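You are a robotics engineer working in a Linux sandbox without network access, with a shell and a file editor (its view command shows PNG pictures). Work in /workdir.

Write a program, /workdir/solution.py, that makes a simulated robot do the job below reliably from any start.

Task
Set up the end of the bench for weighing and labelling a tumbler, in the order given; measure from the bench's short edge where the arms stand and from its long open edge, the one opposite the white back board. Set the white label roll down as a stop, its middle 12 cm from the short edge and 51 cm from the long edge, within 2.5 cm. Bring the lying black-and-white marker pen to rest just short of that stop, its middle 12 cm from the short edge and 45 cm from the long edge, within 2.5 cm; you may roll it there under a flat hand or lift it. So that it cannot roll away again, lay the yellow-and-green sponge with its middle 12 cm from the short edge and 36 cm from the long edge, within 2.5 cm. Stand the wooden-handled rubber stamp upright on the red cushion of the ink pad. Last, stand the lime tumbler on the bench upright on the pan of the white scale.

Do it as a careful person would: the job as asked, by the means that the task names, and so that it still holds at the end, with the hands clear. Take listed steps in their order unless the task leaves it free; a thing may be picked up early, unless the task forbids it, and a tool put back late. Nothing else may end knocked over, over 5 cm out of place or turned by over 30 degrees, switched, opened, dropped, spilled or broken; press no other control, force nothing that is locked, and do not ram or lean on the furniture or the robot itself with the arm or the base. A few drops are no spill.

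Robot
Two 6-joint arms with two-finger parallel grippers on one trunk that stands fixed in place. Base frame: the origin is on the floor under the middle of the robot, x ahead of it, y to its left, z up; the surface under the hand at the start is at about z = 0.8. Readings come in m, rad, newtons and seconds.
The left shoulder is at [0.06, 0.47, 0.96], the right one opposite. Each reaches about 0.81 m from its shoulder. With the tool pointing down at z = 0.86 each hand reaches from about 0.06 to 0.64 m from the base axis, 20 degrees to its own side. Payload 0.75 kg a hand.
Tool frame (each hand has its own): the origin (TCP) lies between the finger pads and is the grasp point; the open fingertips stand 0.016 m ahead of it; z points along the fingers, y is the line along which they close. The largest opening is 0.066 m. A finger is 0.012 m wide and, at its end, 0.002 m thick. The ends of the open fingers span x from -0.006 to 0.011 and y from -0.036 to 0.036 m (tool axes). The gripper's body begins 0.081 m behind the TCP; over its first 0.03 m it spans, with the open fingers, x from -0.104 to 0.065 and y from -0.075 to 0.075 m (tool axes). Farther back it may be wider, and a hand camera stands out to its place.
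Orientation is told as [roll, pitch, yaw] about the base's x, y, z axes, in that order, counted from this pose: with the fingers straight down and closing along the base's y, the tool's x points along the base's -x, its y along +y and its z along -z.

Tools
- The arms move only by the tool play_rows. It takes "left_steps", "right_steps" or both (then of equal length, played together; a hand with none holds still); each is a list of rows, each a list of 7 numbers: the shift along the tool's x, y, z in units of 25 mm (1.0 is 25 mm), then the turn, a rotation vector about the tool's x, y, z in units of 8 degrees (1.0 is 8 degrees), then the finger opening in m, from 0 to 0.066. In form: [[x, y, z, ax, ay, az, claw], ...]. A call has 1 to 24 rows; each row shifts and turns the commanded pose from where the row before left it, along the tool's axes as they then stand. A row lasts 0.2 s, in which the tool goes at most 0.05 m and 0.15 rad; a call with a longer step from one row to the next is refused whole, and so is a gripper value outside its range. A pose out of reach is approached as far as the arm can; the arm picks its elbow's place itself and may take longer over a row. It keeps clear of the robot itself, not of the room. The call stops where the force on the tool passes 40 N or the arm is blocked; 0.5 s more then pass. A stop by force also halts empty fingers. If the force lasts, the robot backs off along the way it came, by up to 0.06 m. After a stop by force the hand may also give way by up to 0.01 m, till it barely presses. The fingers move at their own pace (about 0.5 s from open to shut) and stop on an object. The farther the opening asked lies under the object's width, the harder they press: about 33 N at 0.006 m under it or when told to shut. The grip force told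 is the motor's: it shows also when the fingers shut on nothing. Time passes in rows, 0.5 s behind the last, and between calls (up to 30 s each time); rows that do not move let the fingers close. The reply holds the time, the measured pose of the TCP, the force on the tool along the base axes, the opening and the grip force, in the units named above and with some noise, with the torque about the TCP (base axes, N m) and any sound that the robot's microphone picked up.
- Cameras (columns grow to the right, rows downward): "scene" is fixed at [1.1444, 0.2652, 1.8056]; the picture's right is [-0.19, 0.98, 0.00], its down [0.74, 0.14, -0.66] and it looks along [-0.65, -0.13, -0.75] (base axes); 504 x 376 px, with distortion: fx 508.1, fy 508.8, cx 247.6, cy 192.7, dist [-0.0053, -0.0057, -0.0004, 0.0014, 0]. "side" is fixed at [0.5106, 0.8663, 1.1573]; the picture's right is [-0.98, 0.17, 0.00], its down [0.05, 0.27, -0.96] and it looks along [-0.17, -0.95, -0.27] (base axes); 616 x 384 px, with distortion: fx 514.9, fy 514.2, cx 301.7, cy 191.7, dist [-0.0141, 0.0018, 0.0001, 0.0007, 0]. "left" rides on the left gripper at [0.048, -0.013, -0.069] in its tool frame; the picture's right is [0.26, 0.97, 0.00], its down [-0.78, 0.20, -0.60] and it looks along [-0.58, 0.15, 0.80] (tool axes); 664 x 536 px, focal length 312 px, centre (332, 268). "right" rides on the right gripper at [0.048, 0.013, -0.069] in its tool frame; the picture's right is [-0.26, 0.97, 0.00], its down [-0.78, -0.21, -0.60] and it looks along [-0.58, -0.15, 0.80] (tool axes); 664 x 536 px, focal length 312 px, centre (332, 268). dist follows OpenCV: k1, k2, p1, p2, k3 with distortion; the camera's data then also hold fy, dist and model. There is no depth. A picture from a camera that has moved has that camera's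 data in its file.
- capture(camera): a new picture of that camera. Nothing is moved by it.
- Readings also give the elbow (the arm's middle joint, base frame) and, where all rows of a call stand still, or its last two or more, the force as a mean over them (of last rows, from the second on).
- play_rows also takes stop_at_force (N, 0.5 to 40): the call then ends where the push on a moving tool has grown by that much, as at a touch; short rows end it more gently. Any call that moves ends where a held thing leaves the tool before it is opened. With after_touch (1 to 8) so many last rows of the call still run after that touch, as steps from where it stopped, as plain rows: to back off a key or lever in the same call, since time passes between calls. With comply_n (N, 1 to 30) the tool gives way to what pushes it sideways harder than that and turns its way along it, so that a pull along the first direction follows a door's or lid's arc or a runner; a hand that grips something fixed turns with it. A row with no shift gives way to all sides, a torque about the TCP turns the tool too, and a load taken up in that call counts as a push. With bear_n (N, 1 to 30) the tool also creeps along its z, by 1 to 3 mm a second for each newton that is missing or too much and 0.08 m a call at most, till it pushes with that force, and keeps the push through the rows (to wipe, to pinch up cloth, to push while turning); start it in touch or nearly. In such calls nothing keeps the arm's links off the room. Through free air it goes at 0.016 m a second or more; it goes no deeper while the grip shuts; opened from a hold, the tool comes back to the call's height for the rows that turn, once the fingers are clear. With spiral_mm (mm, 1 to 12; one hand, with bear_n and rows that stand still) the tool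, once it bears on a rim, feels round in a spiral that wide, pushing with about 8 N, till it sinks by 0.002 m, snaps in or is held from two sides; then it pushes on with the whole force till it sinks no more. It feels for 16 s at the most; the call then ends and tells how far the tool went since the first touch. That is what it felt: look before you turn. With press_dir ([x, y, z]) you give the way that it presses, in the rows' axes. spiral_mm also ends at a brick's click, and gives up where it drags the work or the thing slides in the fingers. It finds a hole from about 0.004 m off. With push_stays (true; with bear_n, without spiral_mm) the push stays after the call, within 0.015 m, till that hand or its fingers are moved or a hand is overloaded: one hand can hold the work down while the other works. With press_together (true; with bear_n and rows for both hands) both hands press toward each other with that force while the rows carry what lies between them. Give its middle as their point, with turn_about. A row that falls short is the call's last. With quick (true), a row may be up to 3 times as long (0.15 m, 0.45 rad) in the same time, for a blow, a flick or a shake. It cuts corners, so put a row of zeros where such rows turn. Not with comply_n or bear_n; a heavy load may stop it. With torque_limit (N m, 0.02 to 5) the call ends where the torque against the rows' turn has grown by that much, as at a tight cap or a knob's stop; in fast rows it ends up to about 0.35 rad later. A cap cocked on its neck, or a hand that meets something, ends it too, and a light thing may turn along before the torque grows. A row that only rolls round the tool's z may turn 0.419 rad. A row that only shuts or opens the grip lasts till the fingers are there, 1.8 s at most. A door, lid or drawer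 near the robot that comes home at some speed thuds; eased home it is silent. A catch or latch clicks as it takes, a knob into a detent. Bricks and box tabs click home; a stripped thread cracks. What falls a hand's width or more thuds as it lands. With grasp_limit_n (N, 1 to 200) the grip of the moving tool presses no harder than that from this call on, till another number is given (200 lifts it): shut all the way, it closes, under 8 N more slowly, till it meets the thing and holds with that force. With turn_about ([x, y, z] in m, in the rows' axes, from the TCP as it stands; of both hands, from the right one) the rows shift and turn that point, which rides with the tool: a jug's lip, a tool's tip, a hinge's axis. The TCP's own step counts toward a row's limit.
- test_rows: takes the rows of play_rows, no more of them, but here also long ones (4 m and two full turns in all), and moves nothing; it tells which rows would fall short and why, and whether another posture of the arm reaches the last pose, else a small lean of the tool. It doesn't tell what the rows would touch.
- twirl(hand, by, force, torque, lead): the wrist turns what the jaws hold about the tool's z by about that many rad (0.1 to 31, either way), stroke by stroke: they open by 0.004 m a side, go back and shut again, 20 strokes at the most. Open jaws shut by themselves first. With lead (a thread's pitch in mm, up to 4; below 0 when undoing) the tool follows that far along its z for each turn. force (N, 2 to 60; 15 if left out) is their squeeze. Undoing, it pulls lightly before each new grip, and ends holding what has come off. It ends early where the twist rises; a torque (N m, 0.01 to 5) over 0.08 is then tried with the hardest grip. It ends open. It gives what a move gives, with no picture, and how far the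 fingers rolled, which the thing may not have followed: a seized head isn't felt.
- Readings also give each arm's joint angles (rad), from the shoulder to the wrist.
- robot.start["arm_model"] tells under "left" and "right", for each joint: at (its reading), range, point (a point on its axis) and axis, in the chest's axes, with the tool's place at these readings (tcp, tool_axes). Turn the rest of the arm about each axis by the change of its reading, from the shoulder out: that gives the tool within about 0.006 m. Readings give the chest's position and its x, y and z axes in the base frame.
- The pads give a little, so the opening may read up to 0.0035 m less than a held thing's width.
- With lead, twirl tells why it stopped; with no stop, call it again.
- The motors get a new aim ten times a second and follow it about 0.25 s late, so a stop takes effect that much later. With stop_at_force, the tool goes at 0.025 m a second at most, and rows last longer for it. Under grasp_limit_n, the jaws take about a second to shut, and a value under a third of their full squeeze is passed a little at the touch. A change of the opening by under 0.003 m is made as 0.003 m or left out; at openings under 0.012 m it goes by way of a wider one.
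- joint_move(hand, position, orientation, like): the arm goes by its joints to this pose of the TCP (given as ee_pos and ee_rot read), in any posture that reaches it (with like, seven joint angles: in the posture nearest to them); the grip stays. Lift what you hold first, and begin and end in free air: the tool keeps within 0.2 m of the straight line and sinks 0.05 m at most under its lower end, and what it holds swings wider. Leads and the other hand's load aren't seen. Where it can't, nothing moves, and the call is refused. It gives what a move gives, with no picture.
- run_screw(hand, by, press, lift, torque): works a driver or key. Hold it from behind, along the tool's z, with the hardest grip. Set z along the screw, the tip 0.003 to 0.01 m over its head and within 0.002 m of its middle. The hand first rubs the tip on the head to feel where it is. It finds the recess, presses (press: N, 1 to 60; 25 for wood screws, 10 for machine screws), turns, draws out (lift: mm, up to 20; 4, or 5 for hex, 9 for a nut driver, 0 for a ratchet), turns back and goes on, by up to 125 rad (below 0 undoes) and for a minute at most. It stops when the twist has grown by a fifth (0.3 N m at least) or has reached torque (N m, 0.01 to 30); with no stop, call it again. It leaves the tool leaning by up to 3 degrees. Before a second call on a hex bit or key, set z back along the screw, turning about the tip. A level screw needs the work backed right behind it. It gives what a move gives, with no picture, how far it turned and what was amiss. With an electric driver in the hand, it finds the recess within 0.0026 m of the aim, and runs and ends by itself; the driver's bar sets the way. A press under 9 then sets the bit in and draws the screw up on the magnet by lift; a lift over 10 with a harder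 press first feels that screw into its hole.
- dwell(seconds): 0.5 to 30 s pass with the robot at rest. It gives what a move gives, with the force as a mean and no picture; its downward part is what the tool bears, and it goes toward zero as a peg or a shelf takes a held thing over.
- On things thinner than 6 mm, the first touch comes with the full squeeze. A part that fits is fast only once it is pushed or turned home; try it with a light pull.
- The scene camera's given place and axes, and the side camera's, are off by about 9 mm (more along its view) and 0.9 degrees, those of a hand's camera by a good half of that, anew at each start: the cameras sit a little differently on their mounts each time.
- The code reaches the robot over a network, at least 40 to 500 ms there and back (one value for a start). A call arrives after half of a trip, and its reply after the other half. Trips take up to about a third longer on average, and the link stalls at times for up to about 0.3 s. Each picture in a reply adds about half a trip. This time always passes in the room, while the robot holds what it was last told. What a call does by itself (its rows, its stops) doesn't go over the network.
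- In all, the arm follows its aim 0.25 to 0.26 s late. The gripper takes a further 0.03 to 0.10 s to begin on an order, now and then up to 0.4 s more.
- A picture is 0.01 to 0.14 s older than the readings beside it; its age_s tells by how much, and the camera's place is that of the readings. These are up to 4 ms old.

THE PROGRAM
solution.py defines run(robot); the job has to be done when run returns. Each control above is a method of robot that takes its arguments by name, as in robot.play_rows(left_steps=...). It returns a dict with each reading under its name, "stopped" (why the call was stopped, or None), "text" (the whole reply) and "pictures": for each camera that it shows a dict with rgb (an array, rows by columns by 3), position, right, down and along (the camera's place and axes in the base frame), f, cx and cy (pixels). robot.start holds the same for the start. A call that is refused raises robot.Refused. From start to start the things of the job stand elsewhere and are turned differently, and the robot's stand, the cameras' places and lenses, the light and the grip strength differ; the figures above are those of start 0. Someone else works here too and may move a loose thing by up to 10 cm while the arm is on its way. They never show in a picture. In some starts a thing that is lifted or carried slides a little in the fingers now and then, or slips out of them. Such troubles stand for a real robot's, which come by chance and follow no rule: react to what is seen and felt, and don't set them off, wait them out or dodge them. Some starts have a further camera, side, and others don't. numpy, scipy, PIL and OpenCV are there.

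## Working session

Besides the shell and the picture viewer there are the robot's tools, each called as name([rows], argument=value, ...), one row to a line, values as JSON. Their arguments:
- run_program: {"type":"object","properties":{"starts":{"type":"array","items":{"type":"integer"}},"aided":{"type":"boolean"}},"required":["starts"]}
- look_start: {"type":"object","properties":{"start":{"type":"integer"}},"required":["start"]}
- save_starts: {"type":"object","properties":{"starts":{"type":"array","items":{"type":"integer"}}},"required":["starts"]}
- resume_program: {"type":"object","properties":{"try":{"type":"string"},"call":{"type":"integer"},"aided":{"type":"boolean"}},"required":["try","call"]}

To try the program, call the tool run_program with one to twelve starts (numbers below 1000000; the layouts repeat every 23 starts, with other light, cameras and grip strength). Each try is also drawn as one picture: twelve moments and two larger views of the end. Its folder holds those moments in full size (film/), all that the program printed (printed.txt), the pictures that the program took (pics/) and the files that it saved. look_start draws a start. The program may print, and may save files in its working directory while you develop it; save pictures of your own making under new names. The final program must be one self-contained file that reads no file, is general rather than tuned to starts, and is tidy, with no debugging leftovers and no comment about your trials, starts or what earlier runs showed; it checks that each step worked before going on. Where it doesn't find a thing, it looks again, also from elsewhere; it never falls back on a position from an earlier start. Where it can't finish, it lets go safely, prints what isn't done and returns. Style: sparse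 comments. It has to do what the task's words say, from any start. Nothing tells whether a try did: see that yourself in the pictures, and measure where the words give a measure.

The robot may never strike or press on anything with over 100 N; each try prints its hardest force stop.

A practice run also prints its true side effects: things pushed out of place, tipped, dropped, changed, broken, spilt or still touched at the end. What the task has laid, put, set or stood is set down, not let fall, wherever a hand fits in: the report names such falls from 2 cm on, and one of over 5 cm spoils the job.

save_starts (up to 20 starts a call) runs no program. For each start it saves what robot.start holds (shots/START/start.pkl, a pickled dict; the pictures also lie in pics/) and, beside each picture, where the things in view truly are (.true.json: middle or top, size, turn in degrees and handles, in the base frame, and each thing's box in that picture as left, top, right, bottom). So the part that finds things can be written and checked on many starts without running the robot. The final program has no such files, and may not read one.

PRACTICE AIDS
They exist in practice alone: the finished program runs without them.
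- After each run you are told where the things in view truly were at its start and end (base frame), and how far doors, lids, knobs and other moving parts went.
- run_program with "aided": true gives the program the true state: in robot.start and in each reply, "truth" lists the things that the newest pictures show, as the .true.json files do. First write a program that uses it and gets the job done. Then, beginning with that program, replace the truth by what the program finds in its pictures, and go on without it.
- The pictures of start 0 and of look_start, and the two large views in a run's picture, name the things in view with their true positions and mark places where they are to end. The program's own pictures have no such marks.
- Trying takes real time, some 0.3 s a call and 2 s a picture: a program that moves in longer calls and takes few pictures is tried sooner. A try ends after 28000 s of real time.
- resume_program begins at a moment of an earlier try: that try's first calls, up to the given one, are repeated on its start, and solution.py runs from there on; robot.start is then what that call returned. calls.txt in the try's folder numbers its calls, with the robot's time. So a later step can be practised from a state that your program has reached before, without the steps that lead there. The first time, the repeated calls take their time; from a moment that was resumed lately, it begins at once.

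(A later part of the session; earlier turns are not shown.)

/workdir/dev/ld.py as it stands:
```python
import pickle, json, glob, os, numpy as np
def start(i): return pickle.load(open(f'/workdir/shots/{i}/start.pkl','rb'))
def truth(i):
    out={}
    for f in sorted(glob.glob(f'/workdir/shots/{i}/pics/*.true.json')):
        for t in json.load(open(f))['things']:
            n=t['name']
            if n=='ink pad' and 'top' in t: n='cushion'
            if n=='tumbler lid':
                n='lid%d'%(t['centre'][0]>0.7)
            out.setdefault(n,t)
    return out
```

View /workdir/runs/003_start17/pics/000_right.png

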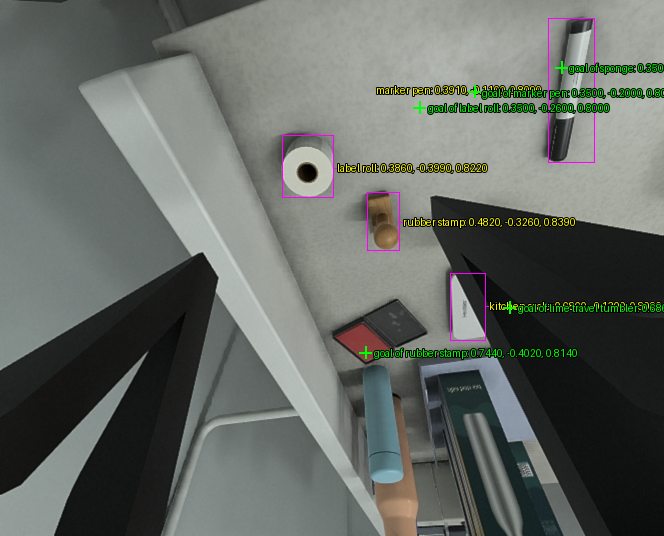

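```bash
cd /workdir; python3 -c "
import sys; sys.path.insert(0,'dev')
from ld import *
for i in range(40):
    t=truth(i)
    print(i,t.get('bench top'), t.get('travel tumbler'), t.get('lid1',{}).get('centre'), t.get('kitchen scale',{}).get('centre'), t.get('ink pad',{}).get('centre'))
for i in range(40):
    p=start(i)['pictures']['side']; print(i,p['position'],p['along'],p['f'],p['rgb'].shape, start(i)['pictures']['scene']['f'])
import cv2
for cam in ['left','right','side']:
    ims=[]
    for i in range(1,13):
        im=start(i)['pictures'][cam]['rgb'][:,:,::-1].copy()
        im=cv2.resize(im,(498,402) if cam!='side' else (498,310),interpolation=cv2.INTER_AREA)
        cv2.putText(im,str(i),(5,20),0,0.7,(0,0,255),2)
        ims.append(im)
    cv2.imwrite(f'dev/{cam}0.png',np.vstack([np.hstack(ims[j:j+4]) for j in range(0,12,4)]))
"
```

```text
0 None None [0.78, -0.08, 0.985] [0.605, 0.19, 0.809] [0.565, -0.038, 0.808]
1 None None None [0.695, -0.13, 0.809] None
2 None None None None [0.633, -0.379, 0.808]
3 None None [0.827, -0.3, 0.985] [0.652, -0.03, 0.809] [0.685, -0.279, 0.808]
4 {'name': 'bench top', 'top': [0.95, -0.24, 0.8], 'size': [0.47, 1.38], 'yaw': -90.0} None None [0.658, -0.13, 0.809] [0.655, -0.386, 0.808]
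5 None None None None [0.626, -0.387, 0.808]
6 None None None [0.634, -0.03, 0.809] [0.668, -0.267, 0.808]
7 None None None [0.661, -0.13, 0.809] None
8 {'name': 'bench top', 'top': [0.95, -0.14, 0.8], 'size': [0.47, 1.38], 'yaw': -90.0} None None [0.63, -0.03, 0.809] [0.599, -0.308, 0.808]
9 None None None [0.633, -0.03, 0.809] [0.623, -0.273, 0.808]
10 None None None None [0.624, -0.359, 0.808]
11 None None None [0.647, -0.03, 0.809] [0.645, -0.274, 0.808]
12 {'name': 'bench top', 'top': [0.95, -0.14, 0.8], 'size': [0.47, 1.38], 'yaw': -90.0} None None None [0.596, -0.291, 0.808]
13 {'name': 'bench top', 'top': [0.95, -0.14, 0.8], 'size': [0.47, 1.38], 'yaw': -90.0} None None [0.661, -0.03, 0.809] [0.683, -0.268, 0.808]
14 None None None None [0.634, -0.247, 0.808]
15 None None None [0.605, 0.181, 0.809] None
16 None None None [0.628, -0.03, 0.809] [0.609, -0.295, 0.808]
17 None None None [0.686, -0.13, 0.809] None
18 {'name': 'bench top', 'top': [0.95, -0.19, 0.8], 'size': [0.47, 1.38], 'yaw': -90.0} None None [0.676, -0.08, 0.809] None
19 None None None [0.655, -0.08, 0.809] [0.596, -0.342, 0.808]
20 {'name': 'bench top', 'top': [0.95, -0.24, 0.8], 'size': [0.47, 1.38], 'yaw': -90.0} None None None None
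21 {'name': 'bench top', 'top': [0.95, -0.19, 0.8], 'size': [0.47, 1.38], 'yaw': -90.0} None None [0.679, -0.08, 0.809] None
22 {'name': 'bench top', 'top': [1.0, -0.14, 0.8], 'size': [0.47, 1.38], 'yaw': -90.0} {'name': 'travel tumbler', 'centre': [0.83, -0.334, 0.897], 'size': [0.056, 0.056, 0.194], 'yaw': 180.0, 'tilt': 0, 'foot_top_z': [0.8, 0.994], 'box': [0, 374, 24, 399]} [0.83, -0.334, 0.985] None [0.657, -0.31, 0.808]
23 None {'name': 'travel tumbler', 'centre': [0.78, -0.08, 0.897], 'size': [0.056, 0.056, 0.194], 'yaw': 180.0, 'tilt': 0, 'foot_top_z': [0.8, 0.994]} [0.78, -0.08, 0.985] [0.605, 0.19, 0.809] [0.565, -0.038, 0.808]
24 None None None [0.695, -0.13, 0.809] [0.672, -0.357, 0.808]
25 None None None None None
26 None None None [0.652, -0.03, 0.809] [0.685, -0.279, 0.808]
27 {'name': 'bench top', 'top': [0.95, -0.24, 0.8], 'size': [0.47, 1.38], 'yaw': -90.0} None [0.833, -0.4, 0.985] [0.658, -0.13, 0.809] [0.655, -0.386, 0.808]
28 None None None None None
29 None None None [0.634, -0.03, 0.809] None
30 None None None [0.661, -0.13, 0.809] None
31 None None None [0.63, -0.03, 0.809] [0.599, -0.308, 0.808]
32 None None None [0.633, -0.03, 0.809] [0.623, -0.273, 0.808]
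33 {'name': 'bench top', 'top': [0.95, -0.24, 0.8], 'size': [0.47, 1.38], 'yaw': -90.0} None None [0.652, -0.13, 0.809] [0.624, -0.359, 0.808]
34 {'name': 'bench top', 'top': [0.95, -0.14, 0.8], 'size': [0.47, 1.38], 'yaw': -90.0} None None None [0.645, -0.274, 0.808]
35 None None None None [0.596, -0.291, 0.808]
36 {'name': 'bench top', 'top': [0.95, -0.14, 0.8], 'size': [0.47, 1.38], 'yaw': -90.0} None None [0.661, -0.03, 0.809] None
37 None None None [0.646, -0.03, 0.809] None
38 None None None [0.605, 0.181, 0.809] [0.646, -0.029, 0.808]
39 {'name': 'bench top', 'top': [0.95, -0.14, 0.8], 'size': [0.47, 1.38], 'yaw': -90.0} None [0.803, -0.3, 0.985] [0.628, -0.03, 0.809] [0.609, -0.296, 0.808]
0 [0.5106 0.8663 1.1573] [-0.1684 -0.9481 -0.2699] 514.9 (384, 616, 3) 508.1
1 [0.306  0.6469 1.2991] [ 0.2057 -0.8844 -0.4189] 514.9 (384, 616, 3) 408.0
2 [0.9316 0.5173 1.1135] [-0.6244 -0.7625 -0.1696] 514.9 (384, 616, 3) 472.9
3 [0.3572 0.7661 1.2195] [ 0.0332 -0.9446 -0.3267] 514.9 (384, 616, 3) 508.1
4 [0.9308 0.9203 1.4101] [-0.4439 -0.8164 -0.3694] 514.9 (384, 616, 3) 444.9
5 [0.199  0.6745 1.1809] [ 0.2711 -0.9229 -0.2735] 514.9 (384, 616, 3) 477.0
6 [0.9713 0.5567 1.1567] [-0.6399 -0.7349 -0.2246] 514.9 (384, 616, 3) 508.1
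7 [1.0321 0.9386 1.2559] [-0.4567 -0.8574 -0.2373] 514.9 (384, 616, 3) 486.7
8 [0.6579 0.9947 1.4462] [-0.2242 -0.8708 -0.4375] 514.9 (384, 616, 3) 508.1
9 [0.756  1.0189 1.2005] [-0.3418 -0.9183 -0.1996] 514.9 (384, 616, 3) 491.4
10 [1.5547 1.2041 1.3162] [-0.6759 -0.7089 -0.2012] 514.9 (384, 616, 3) 403.6
11 [0.1779 0.7971 1.236 ] [ 0.2759 -0.8996 -0.3385] 514.9 (384, 616, 3) 468.6
12 [0.1467 0.7324 1.2071] [ 0.3223 -0.8855 -0.3347] 498.5 (384, 616, 3) 508.1
13 [1.3421 1.2176 1.5005] [-0.5393 -0.7719 -0.3368] 514.9 (384, 616, 3) 466.7
14 [0.2413 0.7784 1.1155] [ 0.1435 -0.9674 -0.2085] 514.9 (384, 616, 3) 508.1
15 [0.6684 1.2252 1.1791] [-0.2041 -0.9607 -0.1883] 514.9 (384, 616, 3) 508.1
16 [0.2585 0.7774 1.1708] [ 0.1143 -0.9543 -0.2762] 514.9 (384, 616, 3) 421.5
17 [0.4222 0.7498 1.2179] [-0.0054 -0.9534 -0.3017] 514.9 (384, 616, 3) 449.6
18 [0.2826 0.7084 1.107 ] [ 0.2039 -0.9576 -0.2037] 514.9 (384, 616, 3) 508.1
19 [0.3794 0.7456 1.2248] [-0.0028 -0.9387 -0.3448] 514.9 (384, 616, 3) 508.1
20 [0.6317 0.98   1.3687] [-0.1733 -0.9208 -0.3494] 514.9 (384, 616, 3) 476.4
21 [0.4865 0.7196 1.2312] [-0.0627 -0.9395 -0.3366] 514.9 (384, 616, 3) 387.0
22 [0.6187 1.0172 1.2227] [-0.1973 -0.9531 -0.2297] 514.9 (384, 616, 3) 469.7
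23 [1.0021 0.533  1.2224] [-0.7571 -0.5353 -0.3746] 514.9 (384, 616, 3) 453.7
24 [1.2027 0.2913 1.2208] [-0.8207 -0.4731 -0.3202] 514.9 (384, 616, 3) 381.6
25 [0.9273 0.4919 1.2173] [-0.6214 -0.7205 -0.3076] 514.9 (384, 616, 3) 420.7
26 [0.2598 1.0932 1.3138] [ 0.13   -0.9436 -0.3046] 514.9 (384, 616, 3) 461.8
27 [0.1946 0.7033 1.1349] [ 0.2314 -0.9443 -0.2339] 514.9 (384, 616, 3) 508.1
28 [0.5105 0.7098 1.1913] [-0.1032 -0.948  -0.3012] 514.9 (384, 616, 3) 508.1
29 [-0.2539 -0.5175  1.2431] [ 0.7522  0.5498 -0.3632] 514.9 (384, 616, 3) 508.1
30 [1.2359 0.7998 1.2069] [-0.6189 -0.7608 -0.195 ] 514.9 (384, 616, 3) 508.1
31 [0.9821 0.9467 1.1761] [-0.5096 -0.8403 -0.1851] 514.9 (384, 616, 3) 508.1
32 [0.3027 0.7195 1.1734] [ 0.0424 -0.9609 -0.2737] 514.9 (384, 616, 3) 508.1
33 [0.3094 0.9111 1.4277] [ 0.0893 -0.9038 -0.4186] 514.9 (384, 616, 3) 461.4
34 [0.2075 1.5632 1.3641] [ 0.127  -0.9589 -0.2539] 514.9 (384, 616, 3) 508.1
35 [0.7618 0.7192 1.2372] [-0.4282 -0.8234 -0.3724] 510.7 (384, 616, 3) 399.0
36 [0.1426 0.7832 1.2496] [ 0.3439 -0.8795 -0.329 ] 514.9 (384, 616, 3) 462.2
37 [0.2817 0.7774 1.1613] [ 0.098  -0.9589 -0.2665] 514.9 (384, 616, 3) 508.1
38 [0.6588 0.8631 1.1528] [-0.273  -0.93   -0.2461] 514.9 (384, 616, 3) 508.1
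39 [0.5155 0.7881 1.1411] [-0.1521 -0.9601 -0.2349] 514.9 (384, 616, 3) 508.1
```

View /workdir/dev/left0.png

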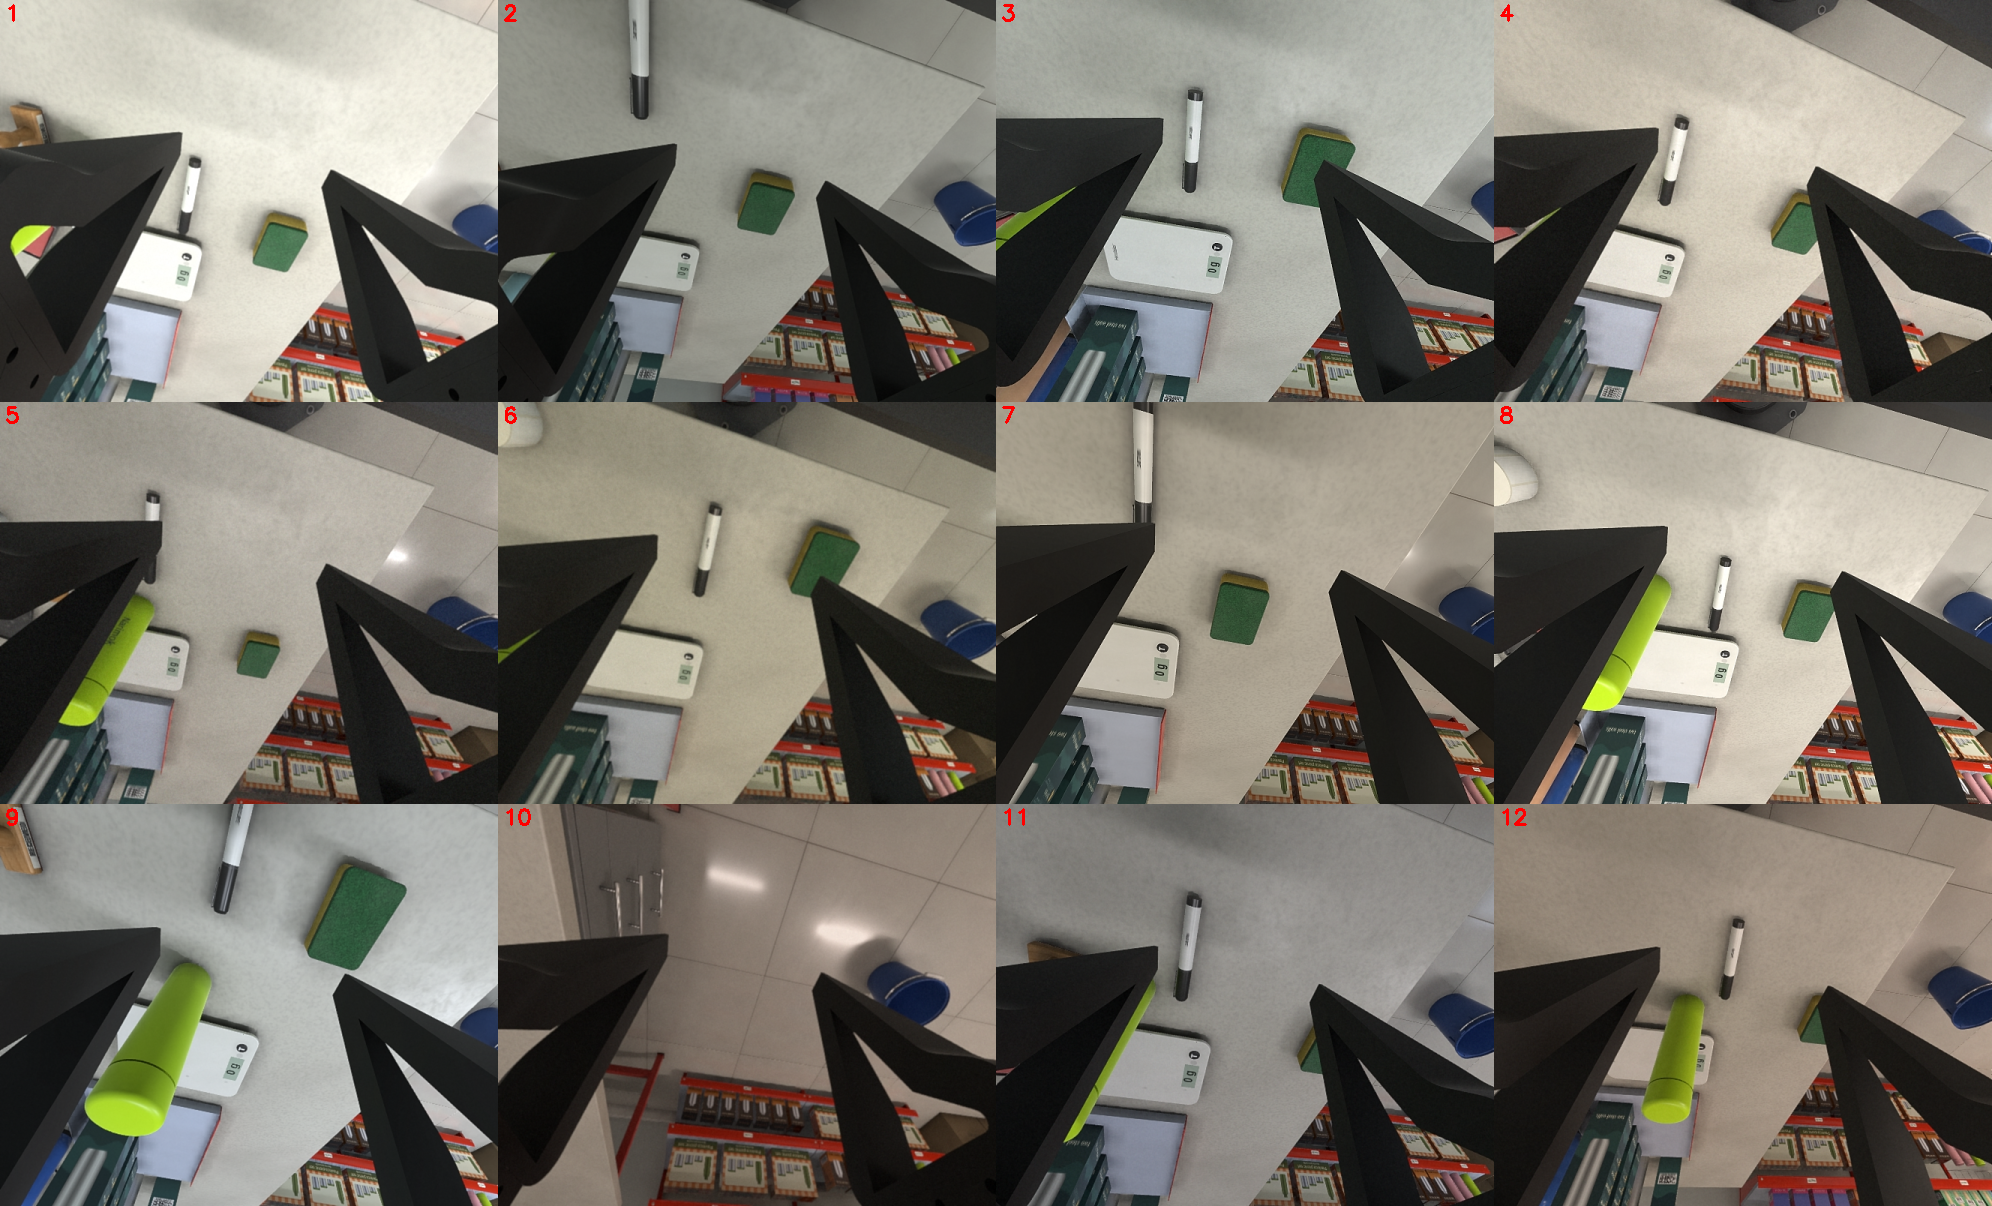

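View /workdir/dev/right0.png

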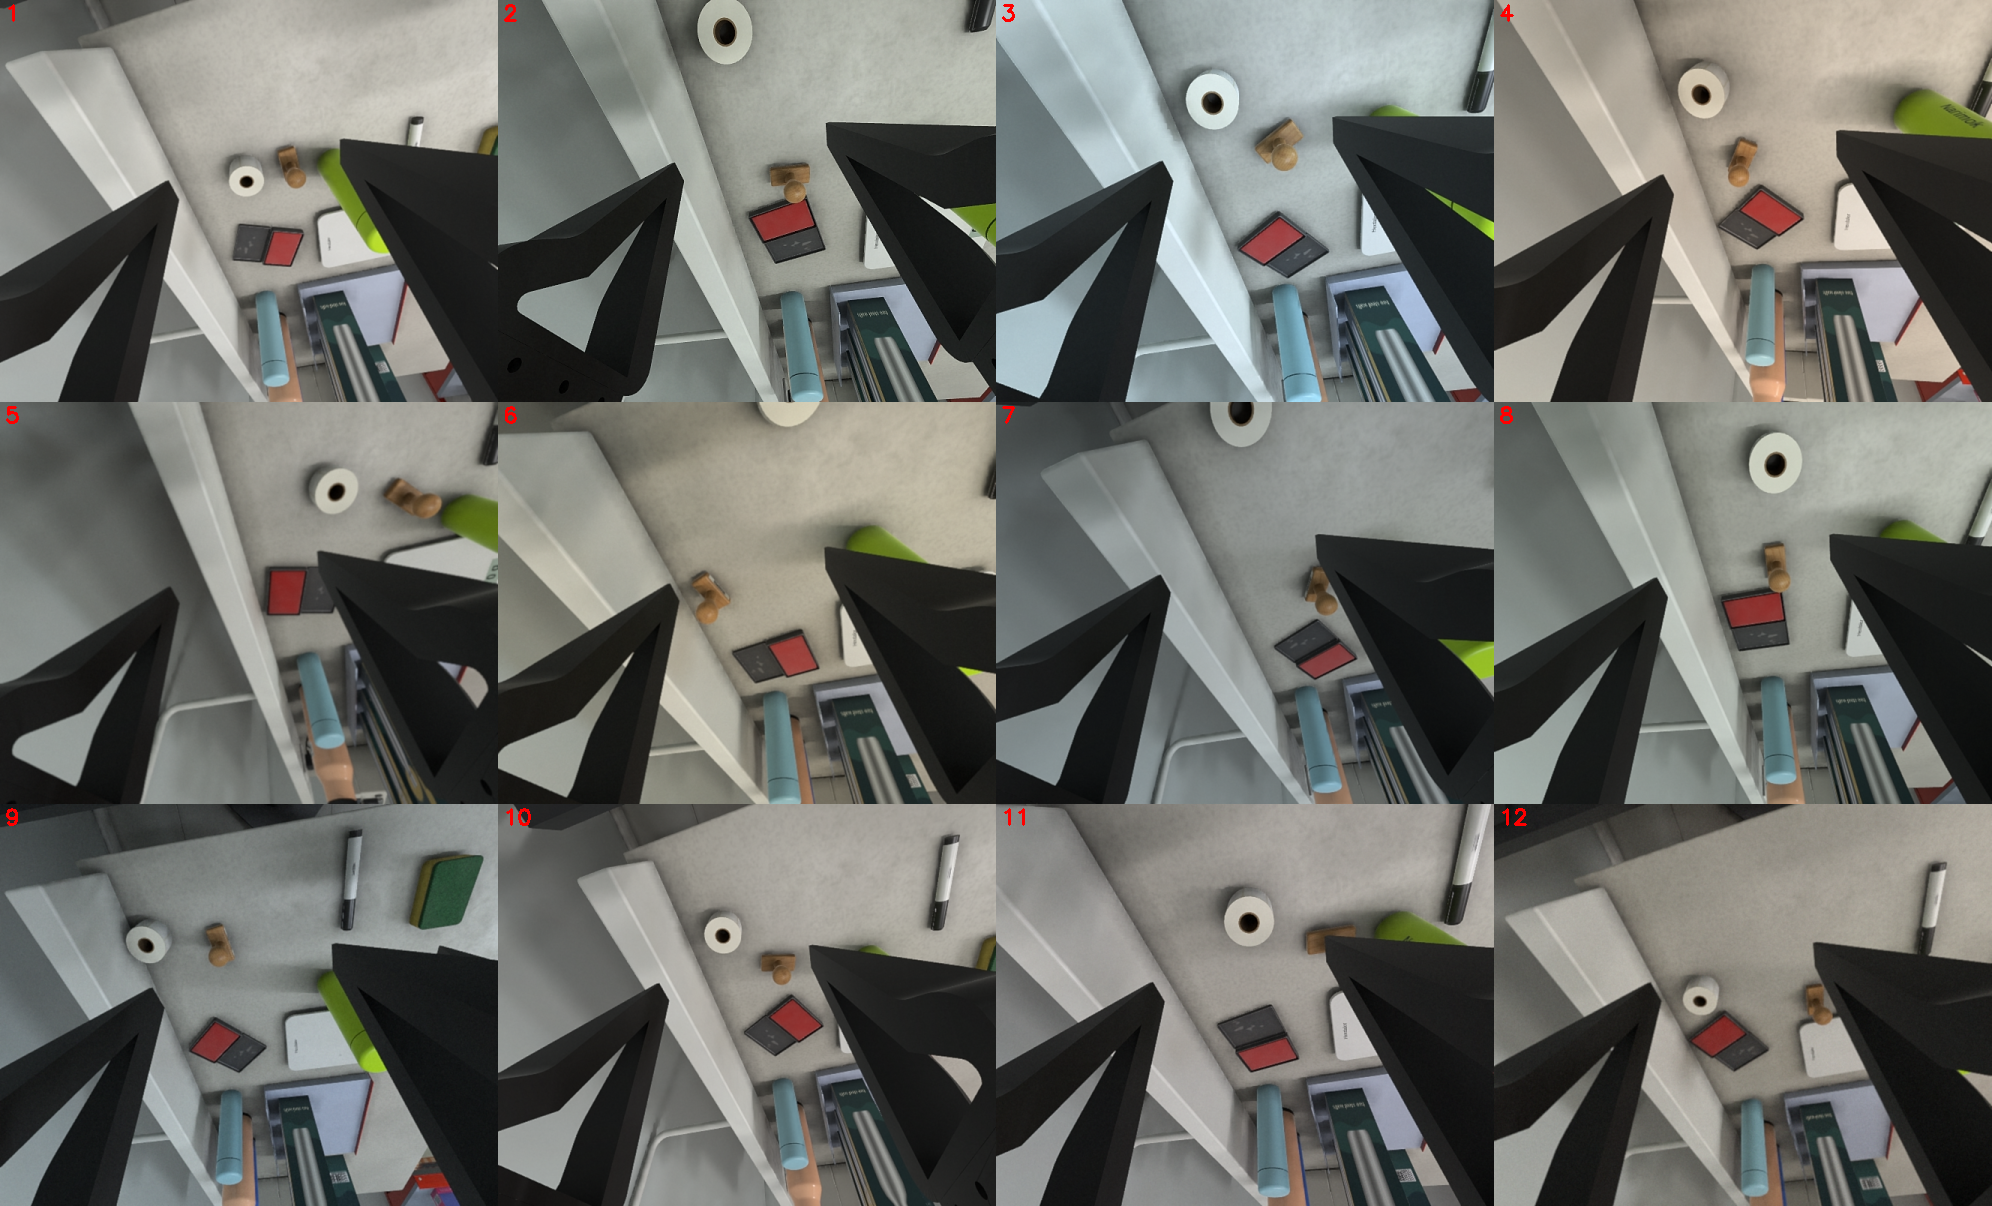

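View /workdir/dev/side0.png

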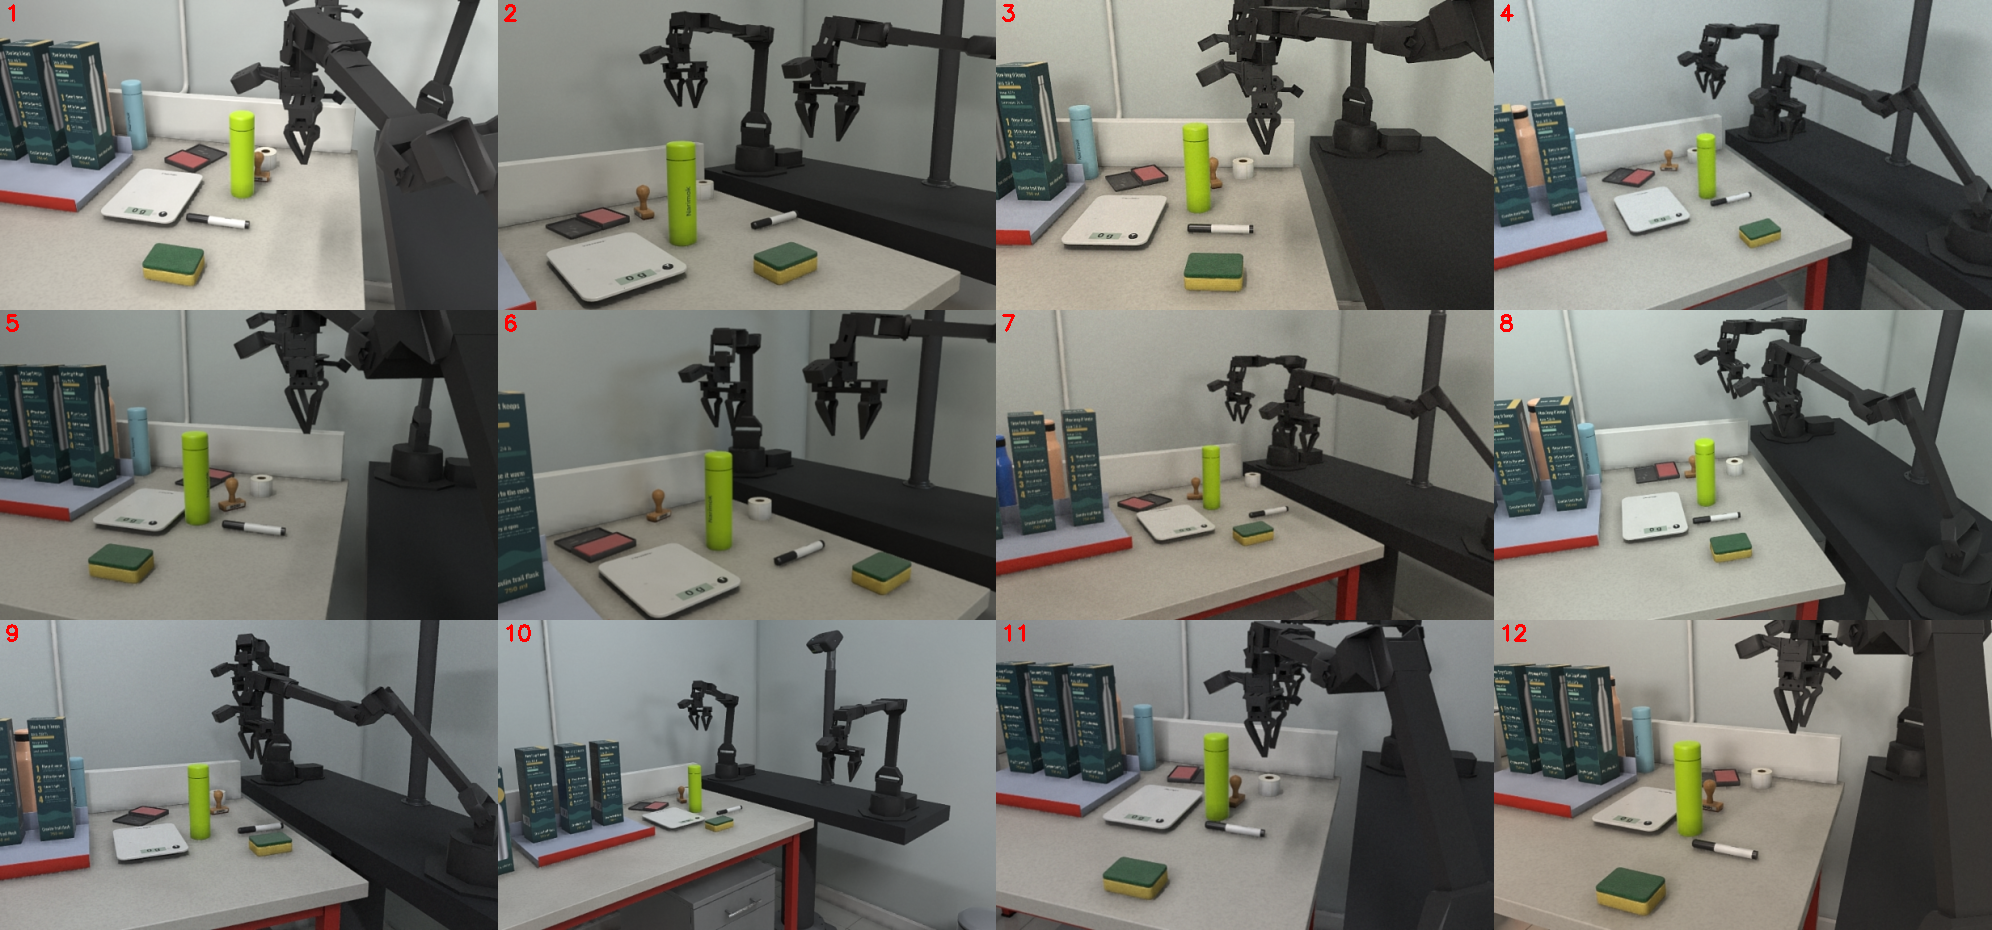

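```bash
cd /workdir; cat > dev/boxfit.py <<'E'
import sys; sys.path.insert(0,'/workdir/dev')
from ld import *
from scipy.spatial.transform import Rotation as Rot
from scipy.optimize import least_squares
def pts(t):
    n=t['name']
    if 'box' not in t: return None
    c=np.array(t['centre'])
    a=np.linspace(0,2*np.pi,48)
    if n in('label roll','lime travel tumbler','tumbler lid','travel tumbler'):
        r=t['size'][0]/2; z=t['foot_top_z']
        return np.vstack([np.c_[c[0]+r*np.cos(a),c[1]+r*np.sin(a),0*a+zz] for zz in z])
    if n=='sponge': s=[.09,.06,.032]; y=0
    elif n in ('marker pen','ink pad','kitchen scale'): s=t['size']; y=np.radians(t['yaw'])
    elif n=='kitchen scale tare button': s=[.015,.015,.003]; y=0
    else: return None
    g=np.array([[i,j,k] for i in(-.5,.5) for j in(-.5,.5) for k in(-.5,.5)])*s
    return c+g@Rot.from_euler('z',y).as_matrix().T
for i in range(12):
    s=start(i)
    for cam in ['left','right']:
        p=s['pictures'][cam]; R=np.array([p['right'],p['down'],p['along']]).T
        T=json.load(open(f'/workdir/shots/{i}/pics/000_{cam}.true.json'))['things']
        out=[]
        for t in T:
            P=pts(t)
            if P is None: continue
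            q=(P-p['position'])@R; uv=q[:,:2]/q[:,2:]*p['f']+[p['cx'],p['cy']]
            b=np.r_[uv.min(0),uv.max(0)]
            out.append((t['name'][:8],np.round(np.array(t['box'])-b).astype(int).tolist()))
        print(i,cam,out)
E
python3 dev/boxfit.py
cat > solution.py <<'E'
import numpy as np, pickle, time
def run(robot):
    log=[]
    def show(tag,r):
        print(tag,r['clock'],r['right_ee_pos'],r['right_ee_rot'],r['right_contact_force'],r['right_opening'],r['stopped'],list(r.get('pictures',{})))
        log.append((tag,{k:v for k,v in r.items() if k!='pictures'}))
    show('start',robot.start)
    z=[0,0,0,0,0,0,0.066]
    r=robot.play_rows(right_steps=[z]); print(r['text']); print(r.keys())
    for k in range(3): show('zero',robot.play_rows(right_steps=[z]))
    for k in range(3): show('up',robot.play_rows(right_steps=[[0,0,-0.8,0,0,0,0.066]]))
    show('dwell',robot.dwell(seconds=1))
    for k in range(6): show('y+2mm',robot.play_rows(right_steps=[[0,0.08,0,0,0,0,0.066]]))
    for k in range(6): show('y-2mm',robot.play_rows(right_steps=[[0,-0.08,0,0,0,0,0.066]]))
    for k in range(6): show('x+2mm',robot.play_rows(right_steps=[[-0.08,0,0,0,0,0,0.066]]))
    for k in range(6): show('z-2mm',robot.play_rows(right_steps=[[0,0,0.08,0,0,0,0.066]]))
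    for k in range(6): show('z+2mm',robot.play_rows(right_steps=[[0,0,-0.08,0,0,0,0.066]]))
    show('far',robot.play_rows(right_steps=[[-1,0,0,0,0,0,0.066]]*8))
    show('zero',robot.play_rows(right_steps=[z]))
    show('zero',robot.play_rows(right_steps=[z]))
    show('back',robot.play_rows(right_steps=[[1,0,0,0,0,0,0.066]]*8))
    show('zero',robot.play_rows(right_steps=[z]))
    r=robot.test_rows(right_steps=[[-20,0,0,0,0,0,0.066]]); print(r)
    r=robot.test_rows(right_steps=[[-2,0,0,0,0,0,0.066]]); print(r)
    r=robot.capture(camera='right'); print(r['text'], r.keys(), r['pictures']['right'].keys())
    show('shut',robot.play_rows(right_steps=[[0,0,0,0,0,0,0.03]]))
    r=robot.capture(camera='right')
    show('shut',robot.play_rows(right_steps=[[0,0,0,0,0,0,0.0]]))
    r=robot.capture(camera='right')
    print([a for a in dir(robot) if not a.startswith('_')])
E
```

```text
0 left [('label ro', [27, 4, 21, 3]), ('marker p', [21, -13, 15, -14]), ('sponge', [21, -16, 22, -18]), ('lime tra', [53, -5, 21, -41]), ('tumbler ', [42, 0, 30, -9]), ('ink pad', [42, 6, 13, -71]), ('kitchen ', [24, -15, 24, -16]), ('kitchen ', [36, 6, 21, -20])]
0 right [('label ro', [5, -3, 5, -3]), ('lime tra', [7, -3, -366, -127]), ('ink pad', [6, -1, 4, -8]), ('kitchen ', [89, 127, -106, -16]), ('tumbler ', [5, -4, 0, -30])]
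1 left [('marker p', [21, 13, 24, 4]), ('sponge', [12, 13, 14, 14]), ('lime tra', [231, 119, -56, -64]), ('kitchen ', [15, 6, 15, 6]), ('kitchen ', [35, 22, 11, 5])]
1 right [('label ro', [-14, 12, -14, 11]), ('marker p', [-10, 12, -34, -52]), ('sponge', [-23, 16, -108, -32]), ('lime tra', [-16, 11, -83, -22]), ('tumbler ', [-13, 17, -57, 3]), ('kitchen ', [-12, 35, -77, 5])]
2 left [('marker p', [45, 46, 22, -12]), ('sponge', [14, -9, 15, -13]), ('lime tra', [106, 76, -90, -124]), ('kitchen ', [15, -20, 16, -21])]
2 right [('label ro', [12, 16, 8, 5]), ('marker p', [0, 294, -102, 19]), ('lime tra', [65, 99, -140, -28]), ('tumbler ', [-10, 31, -153, -27]), ('ink pad', [0, 8, -6, 1])]
3 left [('marker p', [31, 9, 21, -1]), ('sponge', [24, -4, 26, -3]), ('lime tra', [158, 58, -43, -101]), ('tumbler ', [174, -3, -4, -99]), ('kitchen ', [28, 1, 28, 0]), ('ink pad', [110, 15, -46, -67]), ('kitchen ', [53, 17, 23, -2])]
3 right [('label ro', [-7, 1, -6, 1]), ('marker p', [-3, 61, -78, -4]), ('lime tra', [2, 1, -167, -51]), ('tumbler ', [-3, 46, -128, -18]), ('ink pad', [-4, 3, -6, -2]), ('kitchen ', [0, 66, -191, -2]), ('tumbler ', [0, 5, 0, -1])]
4 left [('marker p', [-1, -6, 8, -14]), ('sponge', [-9, 8, -34, 6]), ('lime tra', [46, 48, -106, -125]), ('kitchen ', [-12, -11, -12, -11]), ('ink pad', [112, 24, -14, -50]), ('kitchen ', [42, 3, -15, -15])]
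4 right [('label ro', [21, -40, 24, -34]), ('marker p', [57, 84, 13, -7]), ('lime tra', [38, -8, -76, -102]), ('ink pad', [6, -19, 8, -25]), ('kitchen ', [14, 33, -7, -9])]
5 left [('label ro', [107, 5, 6, -53]), ('marker p', [11, 2, 7, -4]), ('sponge', [-1, 4, 2, 4]), ('lime tra', [55, -1, 3, -39]), ('tumbler ', [27, -5, 0, -9]), ('ink pad', [115, 43, 7, -20]), ('kitchen ', [1, 0, 2, 0])]
5 right [('label ro', [-4, 6, -7, 4]), ('marker p', [-4, 132, -86, 4]), ('lime tra', [-8, 5, -225, -49]), ('ink pad', [-3, 3, -22, -1])]
6 left [('label ro', [82, 52, -6, 0]), ('marker p', [-7, 8, -7, 4]), ('sponge', [-8, 8, -10, 4]), ('lime tra', [34, 87, -119, -73]), ('tumbler ', [42, 2, -70, -69]), ('kitchen ', [-10, 6, -9, 5]), ('kitchen ', [8, 21, -13, 5])]
6 right [('label ro', [-3, 97, -15, 1]), ('marker p', [13, 169, -100, -12]), ('lime tra', [3, -3, -117, -153]), ('tumbler ', [65, 84, -56, -11]), ('ink pad', [8, -2, 6, -7]), ('kitchen ', [8, 1, -2, -8])]
7 left [('marker p', [10, 10, -3, -29]), ('sponge', [3, 4, 7, 8]), ('kitchen ', [2, 8, 4, 8]), ('kitchen ', [10, 26, -1, 9])]
7 right [('label ro', [-10, 34, -9, -10]), ('tumbler ', [23, 2, -25, -30])]
8 left [('label ro', [82, 33, 11, 25]), ('marker p', [9, 11, 4, 10]), ('sponge', [9, 6, 4, 8]), ('lime tra', [74, 16, 6, -24]), ('tumbler ', [39, 17, 5, 12]), ('ink pad', [68, 77, -25, 7]), ('kitchen ', [9, 12, 10, 12]), ('kitchen ', [24, 30, 7, 14])]
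8 right [('label ro', [7, -9, 10, -6]), ('marker p', [11, 42, -33, -13]), ('lime tra', [3, 12, -151, -121]), ('ink pad', [-9, 2, -13, -8]), ('kitchen ', [-11, 65, -169, 4])]
9 left [('marker p', [20, 98, 14, 3]), ('sponge', [16, 11, 26, 16]), ('lime tra', [26, 5, 10, -45]), ('tumbler ', [2, 5, 2, 6]), ('kitchen ', [5, 10, 6, 9]), ('kitchen ', [10, 12, 3, 7])]
9 right [('label ro', [-31, 5, -25, 6]), ('marker p', [-24, 48, -25, 30]), ('sponge', [-38, 67, -53, 46]), ('lime tra', [-29, 29, -92, 3]), ('tumbler ', [-35, 35, -69, 27]), ('kitchen ', [-28, 49, -89, 19]), ('ink pad', [-36, 16, -34, 14])]
10 left []
10 right [('label ro', [-4, 15, -4, 12]), ('marker p', [-6, 11, -28, 2]), ('sponge', [-2, 8, -73, -25]), ('lime tra', [2, 7, -105, -113]), ('ink pad', [1, 10, -2, 5])]
11 left [('marker p', [-14, 12, -21, 7]), ('sponge', [-12, 19, -66, 7]), ('lime tra', [101, 28, -17, -36]), ('tumbler ', [69, 39, -26, 10]), ('kitchen ', [-15, 11, -14, 11]), ('kitchen ', [37, 36, -18, 12]), ('ink pad', [107, 111, -49, 15])]
11 right [('label ro', [4, -16, 8, -12]), ('marker p', [31, -17, 21, -25]), ('lime tra', [18, -21, -95, -161]), ('kitchen ', [18, 29, -124, -12]), ('ink pad', [12, -8, 14, -10])]
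```

run_program(starts=[4], aided=true)

```text
start 4: the program ran to its end; ended at 44 s after 50 calls; force stops 0; side effects: none; picture: runs/004_start4/film.png
truly, at the start (base frame, m): label roll middle [0.394, -0.419, 0.822], turned 180.0 degrees; bench top top [0.95, -0.24, 0.8], turned -90.0 degrees; marker pen middle [0.422, -0.076, 0.809], turned 0.0 degrees; sponge middle [0.448, 0.137, 0.816]; rubber stamp middle [0.507, -0.392, 0.839], turned 149.0 degrees; ink pad top [0.631, -0.359, 0.814], turned -138.0 degrees; lime travel tumbler middle [0.47, -0.145, 0.897], turned -70.0 degrees; kitchen scale pan top [0.658, -0.148, 0.818], turned -180.0 degrees; tumbler lid middle [0.47, -0.145, 0.985], turned -70.0 degrees; kitchen scale tare button middle [0.603, -0.044, 0.819], slid to -0.0 (shut 0.0, open 0.002); ink pad middle [0.655, -0.386, 0.808], turned -138.0 degrees; kitchen scale middle [0.658, -0.13, 0.809], turned -180.0 degrees
truly, at the end (base frame, m): label roll middle [0.394, -0.419, 0.822], turned 180.0 degrees; bench top top [0.95, -0.24, 0.8], turned -90.0 degrees; marker pen middle [0.422, -0.076, 0.809], turned 0.0 degrees; sponge middle [0.448, 0.137, 0.816]; rubber stamp middle [0.507, -0.392, 0.839], turned 149.0 degrees; ink pad top [0.631, -0.359, 0.814], turned -138.0 degrees; lime travel tumbler middle [0.47, -0.145, 0.897], turned -70.0 degrees; kitchen scale pan top [0.658, -0.148, 0.818], turned -180.0 degrees; tumbler lid middle [0.47, -0.145, 0.985], turned -70.0 degrees; kitchen scale tare button middle [0.603, -0.044, 0.819], slid to -0.0 (shut 0.0, open 0.002); kitchen scale middle [0.658, -0.13, 0.809], turned -180.0 degrees
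truly, parts that move: kitchen scale tare button slides from 0 (shut) to 2 (open) mm: -0 at the start, -0 to -0 on the way, -0 at the end; right counter flask box lid turns from 0 (shut) to 170 (open) degrees: -0 at the start, -0 to -0 on the way, -0 at the end
0.0}, {'name': 'tumbler lid', 'centre': [0.47, -0.145, 0.985], 'size': [0.056, 0.056, 0.029], 'yaw': -70.0, 'tilt': 0, 'foot_top_z': [0.971, 1.0]}, {'name': 'kitchen scale tare button', 'centre': [0.603, -0.044, 0.819], 'handles': [[0.603, -0.044, 0.821]], 'moves': 'slides', 'axis': [0.0, 0.0, -1.0], 'now': -0.0, 'shut_open': [0.0, 0.002]}, {'name': 'kitchen scale', 'centre': [0.658, -0.13, 0.809], 'size': [0.17, 0.22, 0.018], 'yaw': -180.0, 'tilt': 0, 'foot_top_z': [0.8, 0.818]}], 'pictures': {}}
{'stopped': None, 'text': 'every row is in reach', 'every row is in reach': '', 'truth': [{'name': 'label roll', 'centre': [0.394, -0.419, 0.822], 'size': [0.058, 0.058, 0.044], 'yaw': 180.0, 'tilt': 0, 'foot_top_z': [0.8, 0.844]}, {'name': 'bench top', 'top': [0.95, -0.24, 0.8], 'size': [0.47, 1.38], 'yaw': -90.0}, {'name': 'marker pen', 'centre': [0.422, -0.076, 0.809], 'size': [0.135, 0.02, 0.018], 'yaw': 0.0, 'tilt': 0, 'foot_top_z': [0.8, 0.818]}, {'name': 'sponge', 'centre': [0.448, 0.137, 0.816], 'corners': [[0.493, 0.107, 0.829], [0.493, 0.167, 0.803], [0.403, 0.167, 0.803], [0.403, 0.107, 0.803]], 'top_z': 0.832}, {'name': 'rubber stamp', 'centre': [0.507, -0.392, 0.839], 'size': [0.062, 0.032, 0.078], 'yaw': 149.0, 'tilt': 0, 'foot_top_z': [0.8, 0.878], 'handles': [[0.507, -0.392, 0.861]]}, {'name': 'ink pad', 'top': [0.631, -0.359, 0.814], 'size': [0.096, 0.058], 'yaw': -138.0}, {'name': 'lime travel tumbler', 'centre': [0.47, -0.145, 0.897], 'size': [0.056, 0.056, 0.194], 'yaw': -70.0, 'tilt': 0, 'foot_top_z':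 [0.8, 0.994]}, {'name': 'kitchen scale pan', 'top': [0.658, -0.148, 0.818], 'size': [0.146, 0.14], 'yaw': -180.0}, {'name': 'tumbler lid', 'centre': [0.47, -0.145, 0.985], 'size': [0.056, 0.056, 0.029], 'yaw': -70.0, 'tilt': 0, 'foot_top_z': [0.971, 1.0]}, {'name': 'kitchen scale tare button', 'centre': [0.603, -0.044, 0.819], 'handles': [[0.603, -0.044, 0.821]], 'moves': 'slides', 'axis': [0.0, 0.0, -1.0], 'now': -0.0, 'shut_open': [0.0, 0.002]}, {'name': 'kitchen scale', 'centre': [0.658, -0.13, 0.809], 'size': [0.17, 0.22, 0.018], 'yaw': -180.0, 'tilt': 0, 'foot_top_z': [0.8, 0.818]}], 'pictures': {}}
taken dict_keys(['stopped', 'text', 'taken', 'truth', 'pictures']) dict_keys(['position', 'right', 'down', 'along', 'f', 'cx', 'cy', 'age_s', 'rgb'])
shut 42.5 [0.3099, -0.3317, 1.138] [-0.011, 0.017, 0.003] [12.1, 4.6, 9.7] 0.0301 None []
shut 43.8 [0.3094, -0.3311, 1.138] [-0.007, 0.019, 0.005] [6.5, 3.4, 2.6] 0.0 None []
['Refused', 'start']
```

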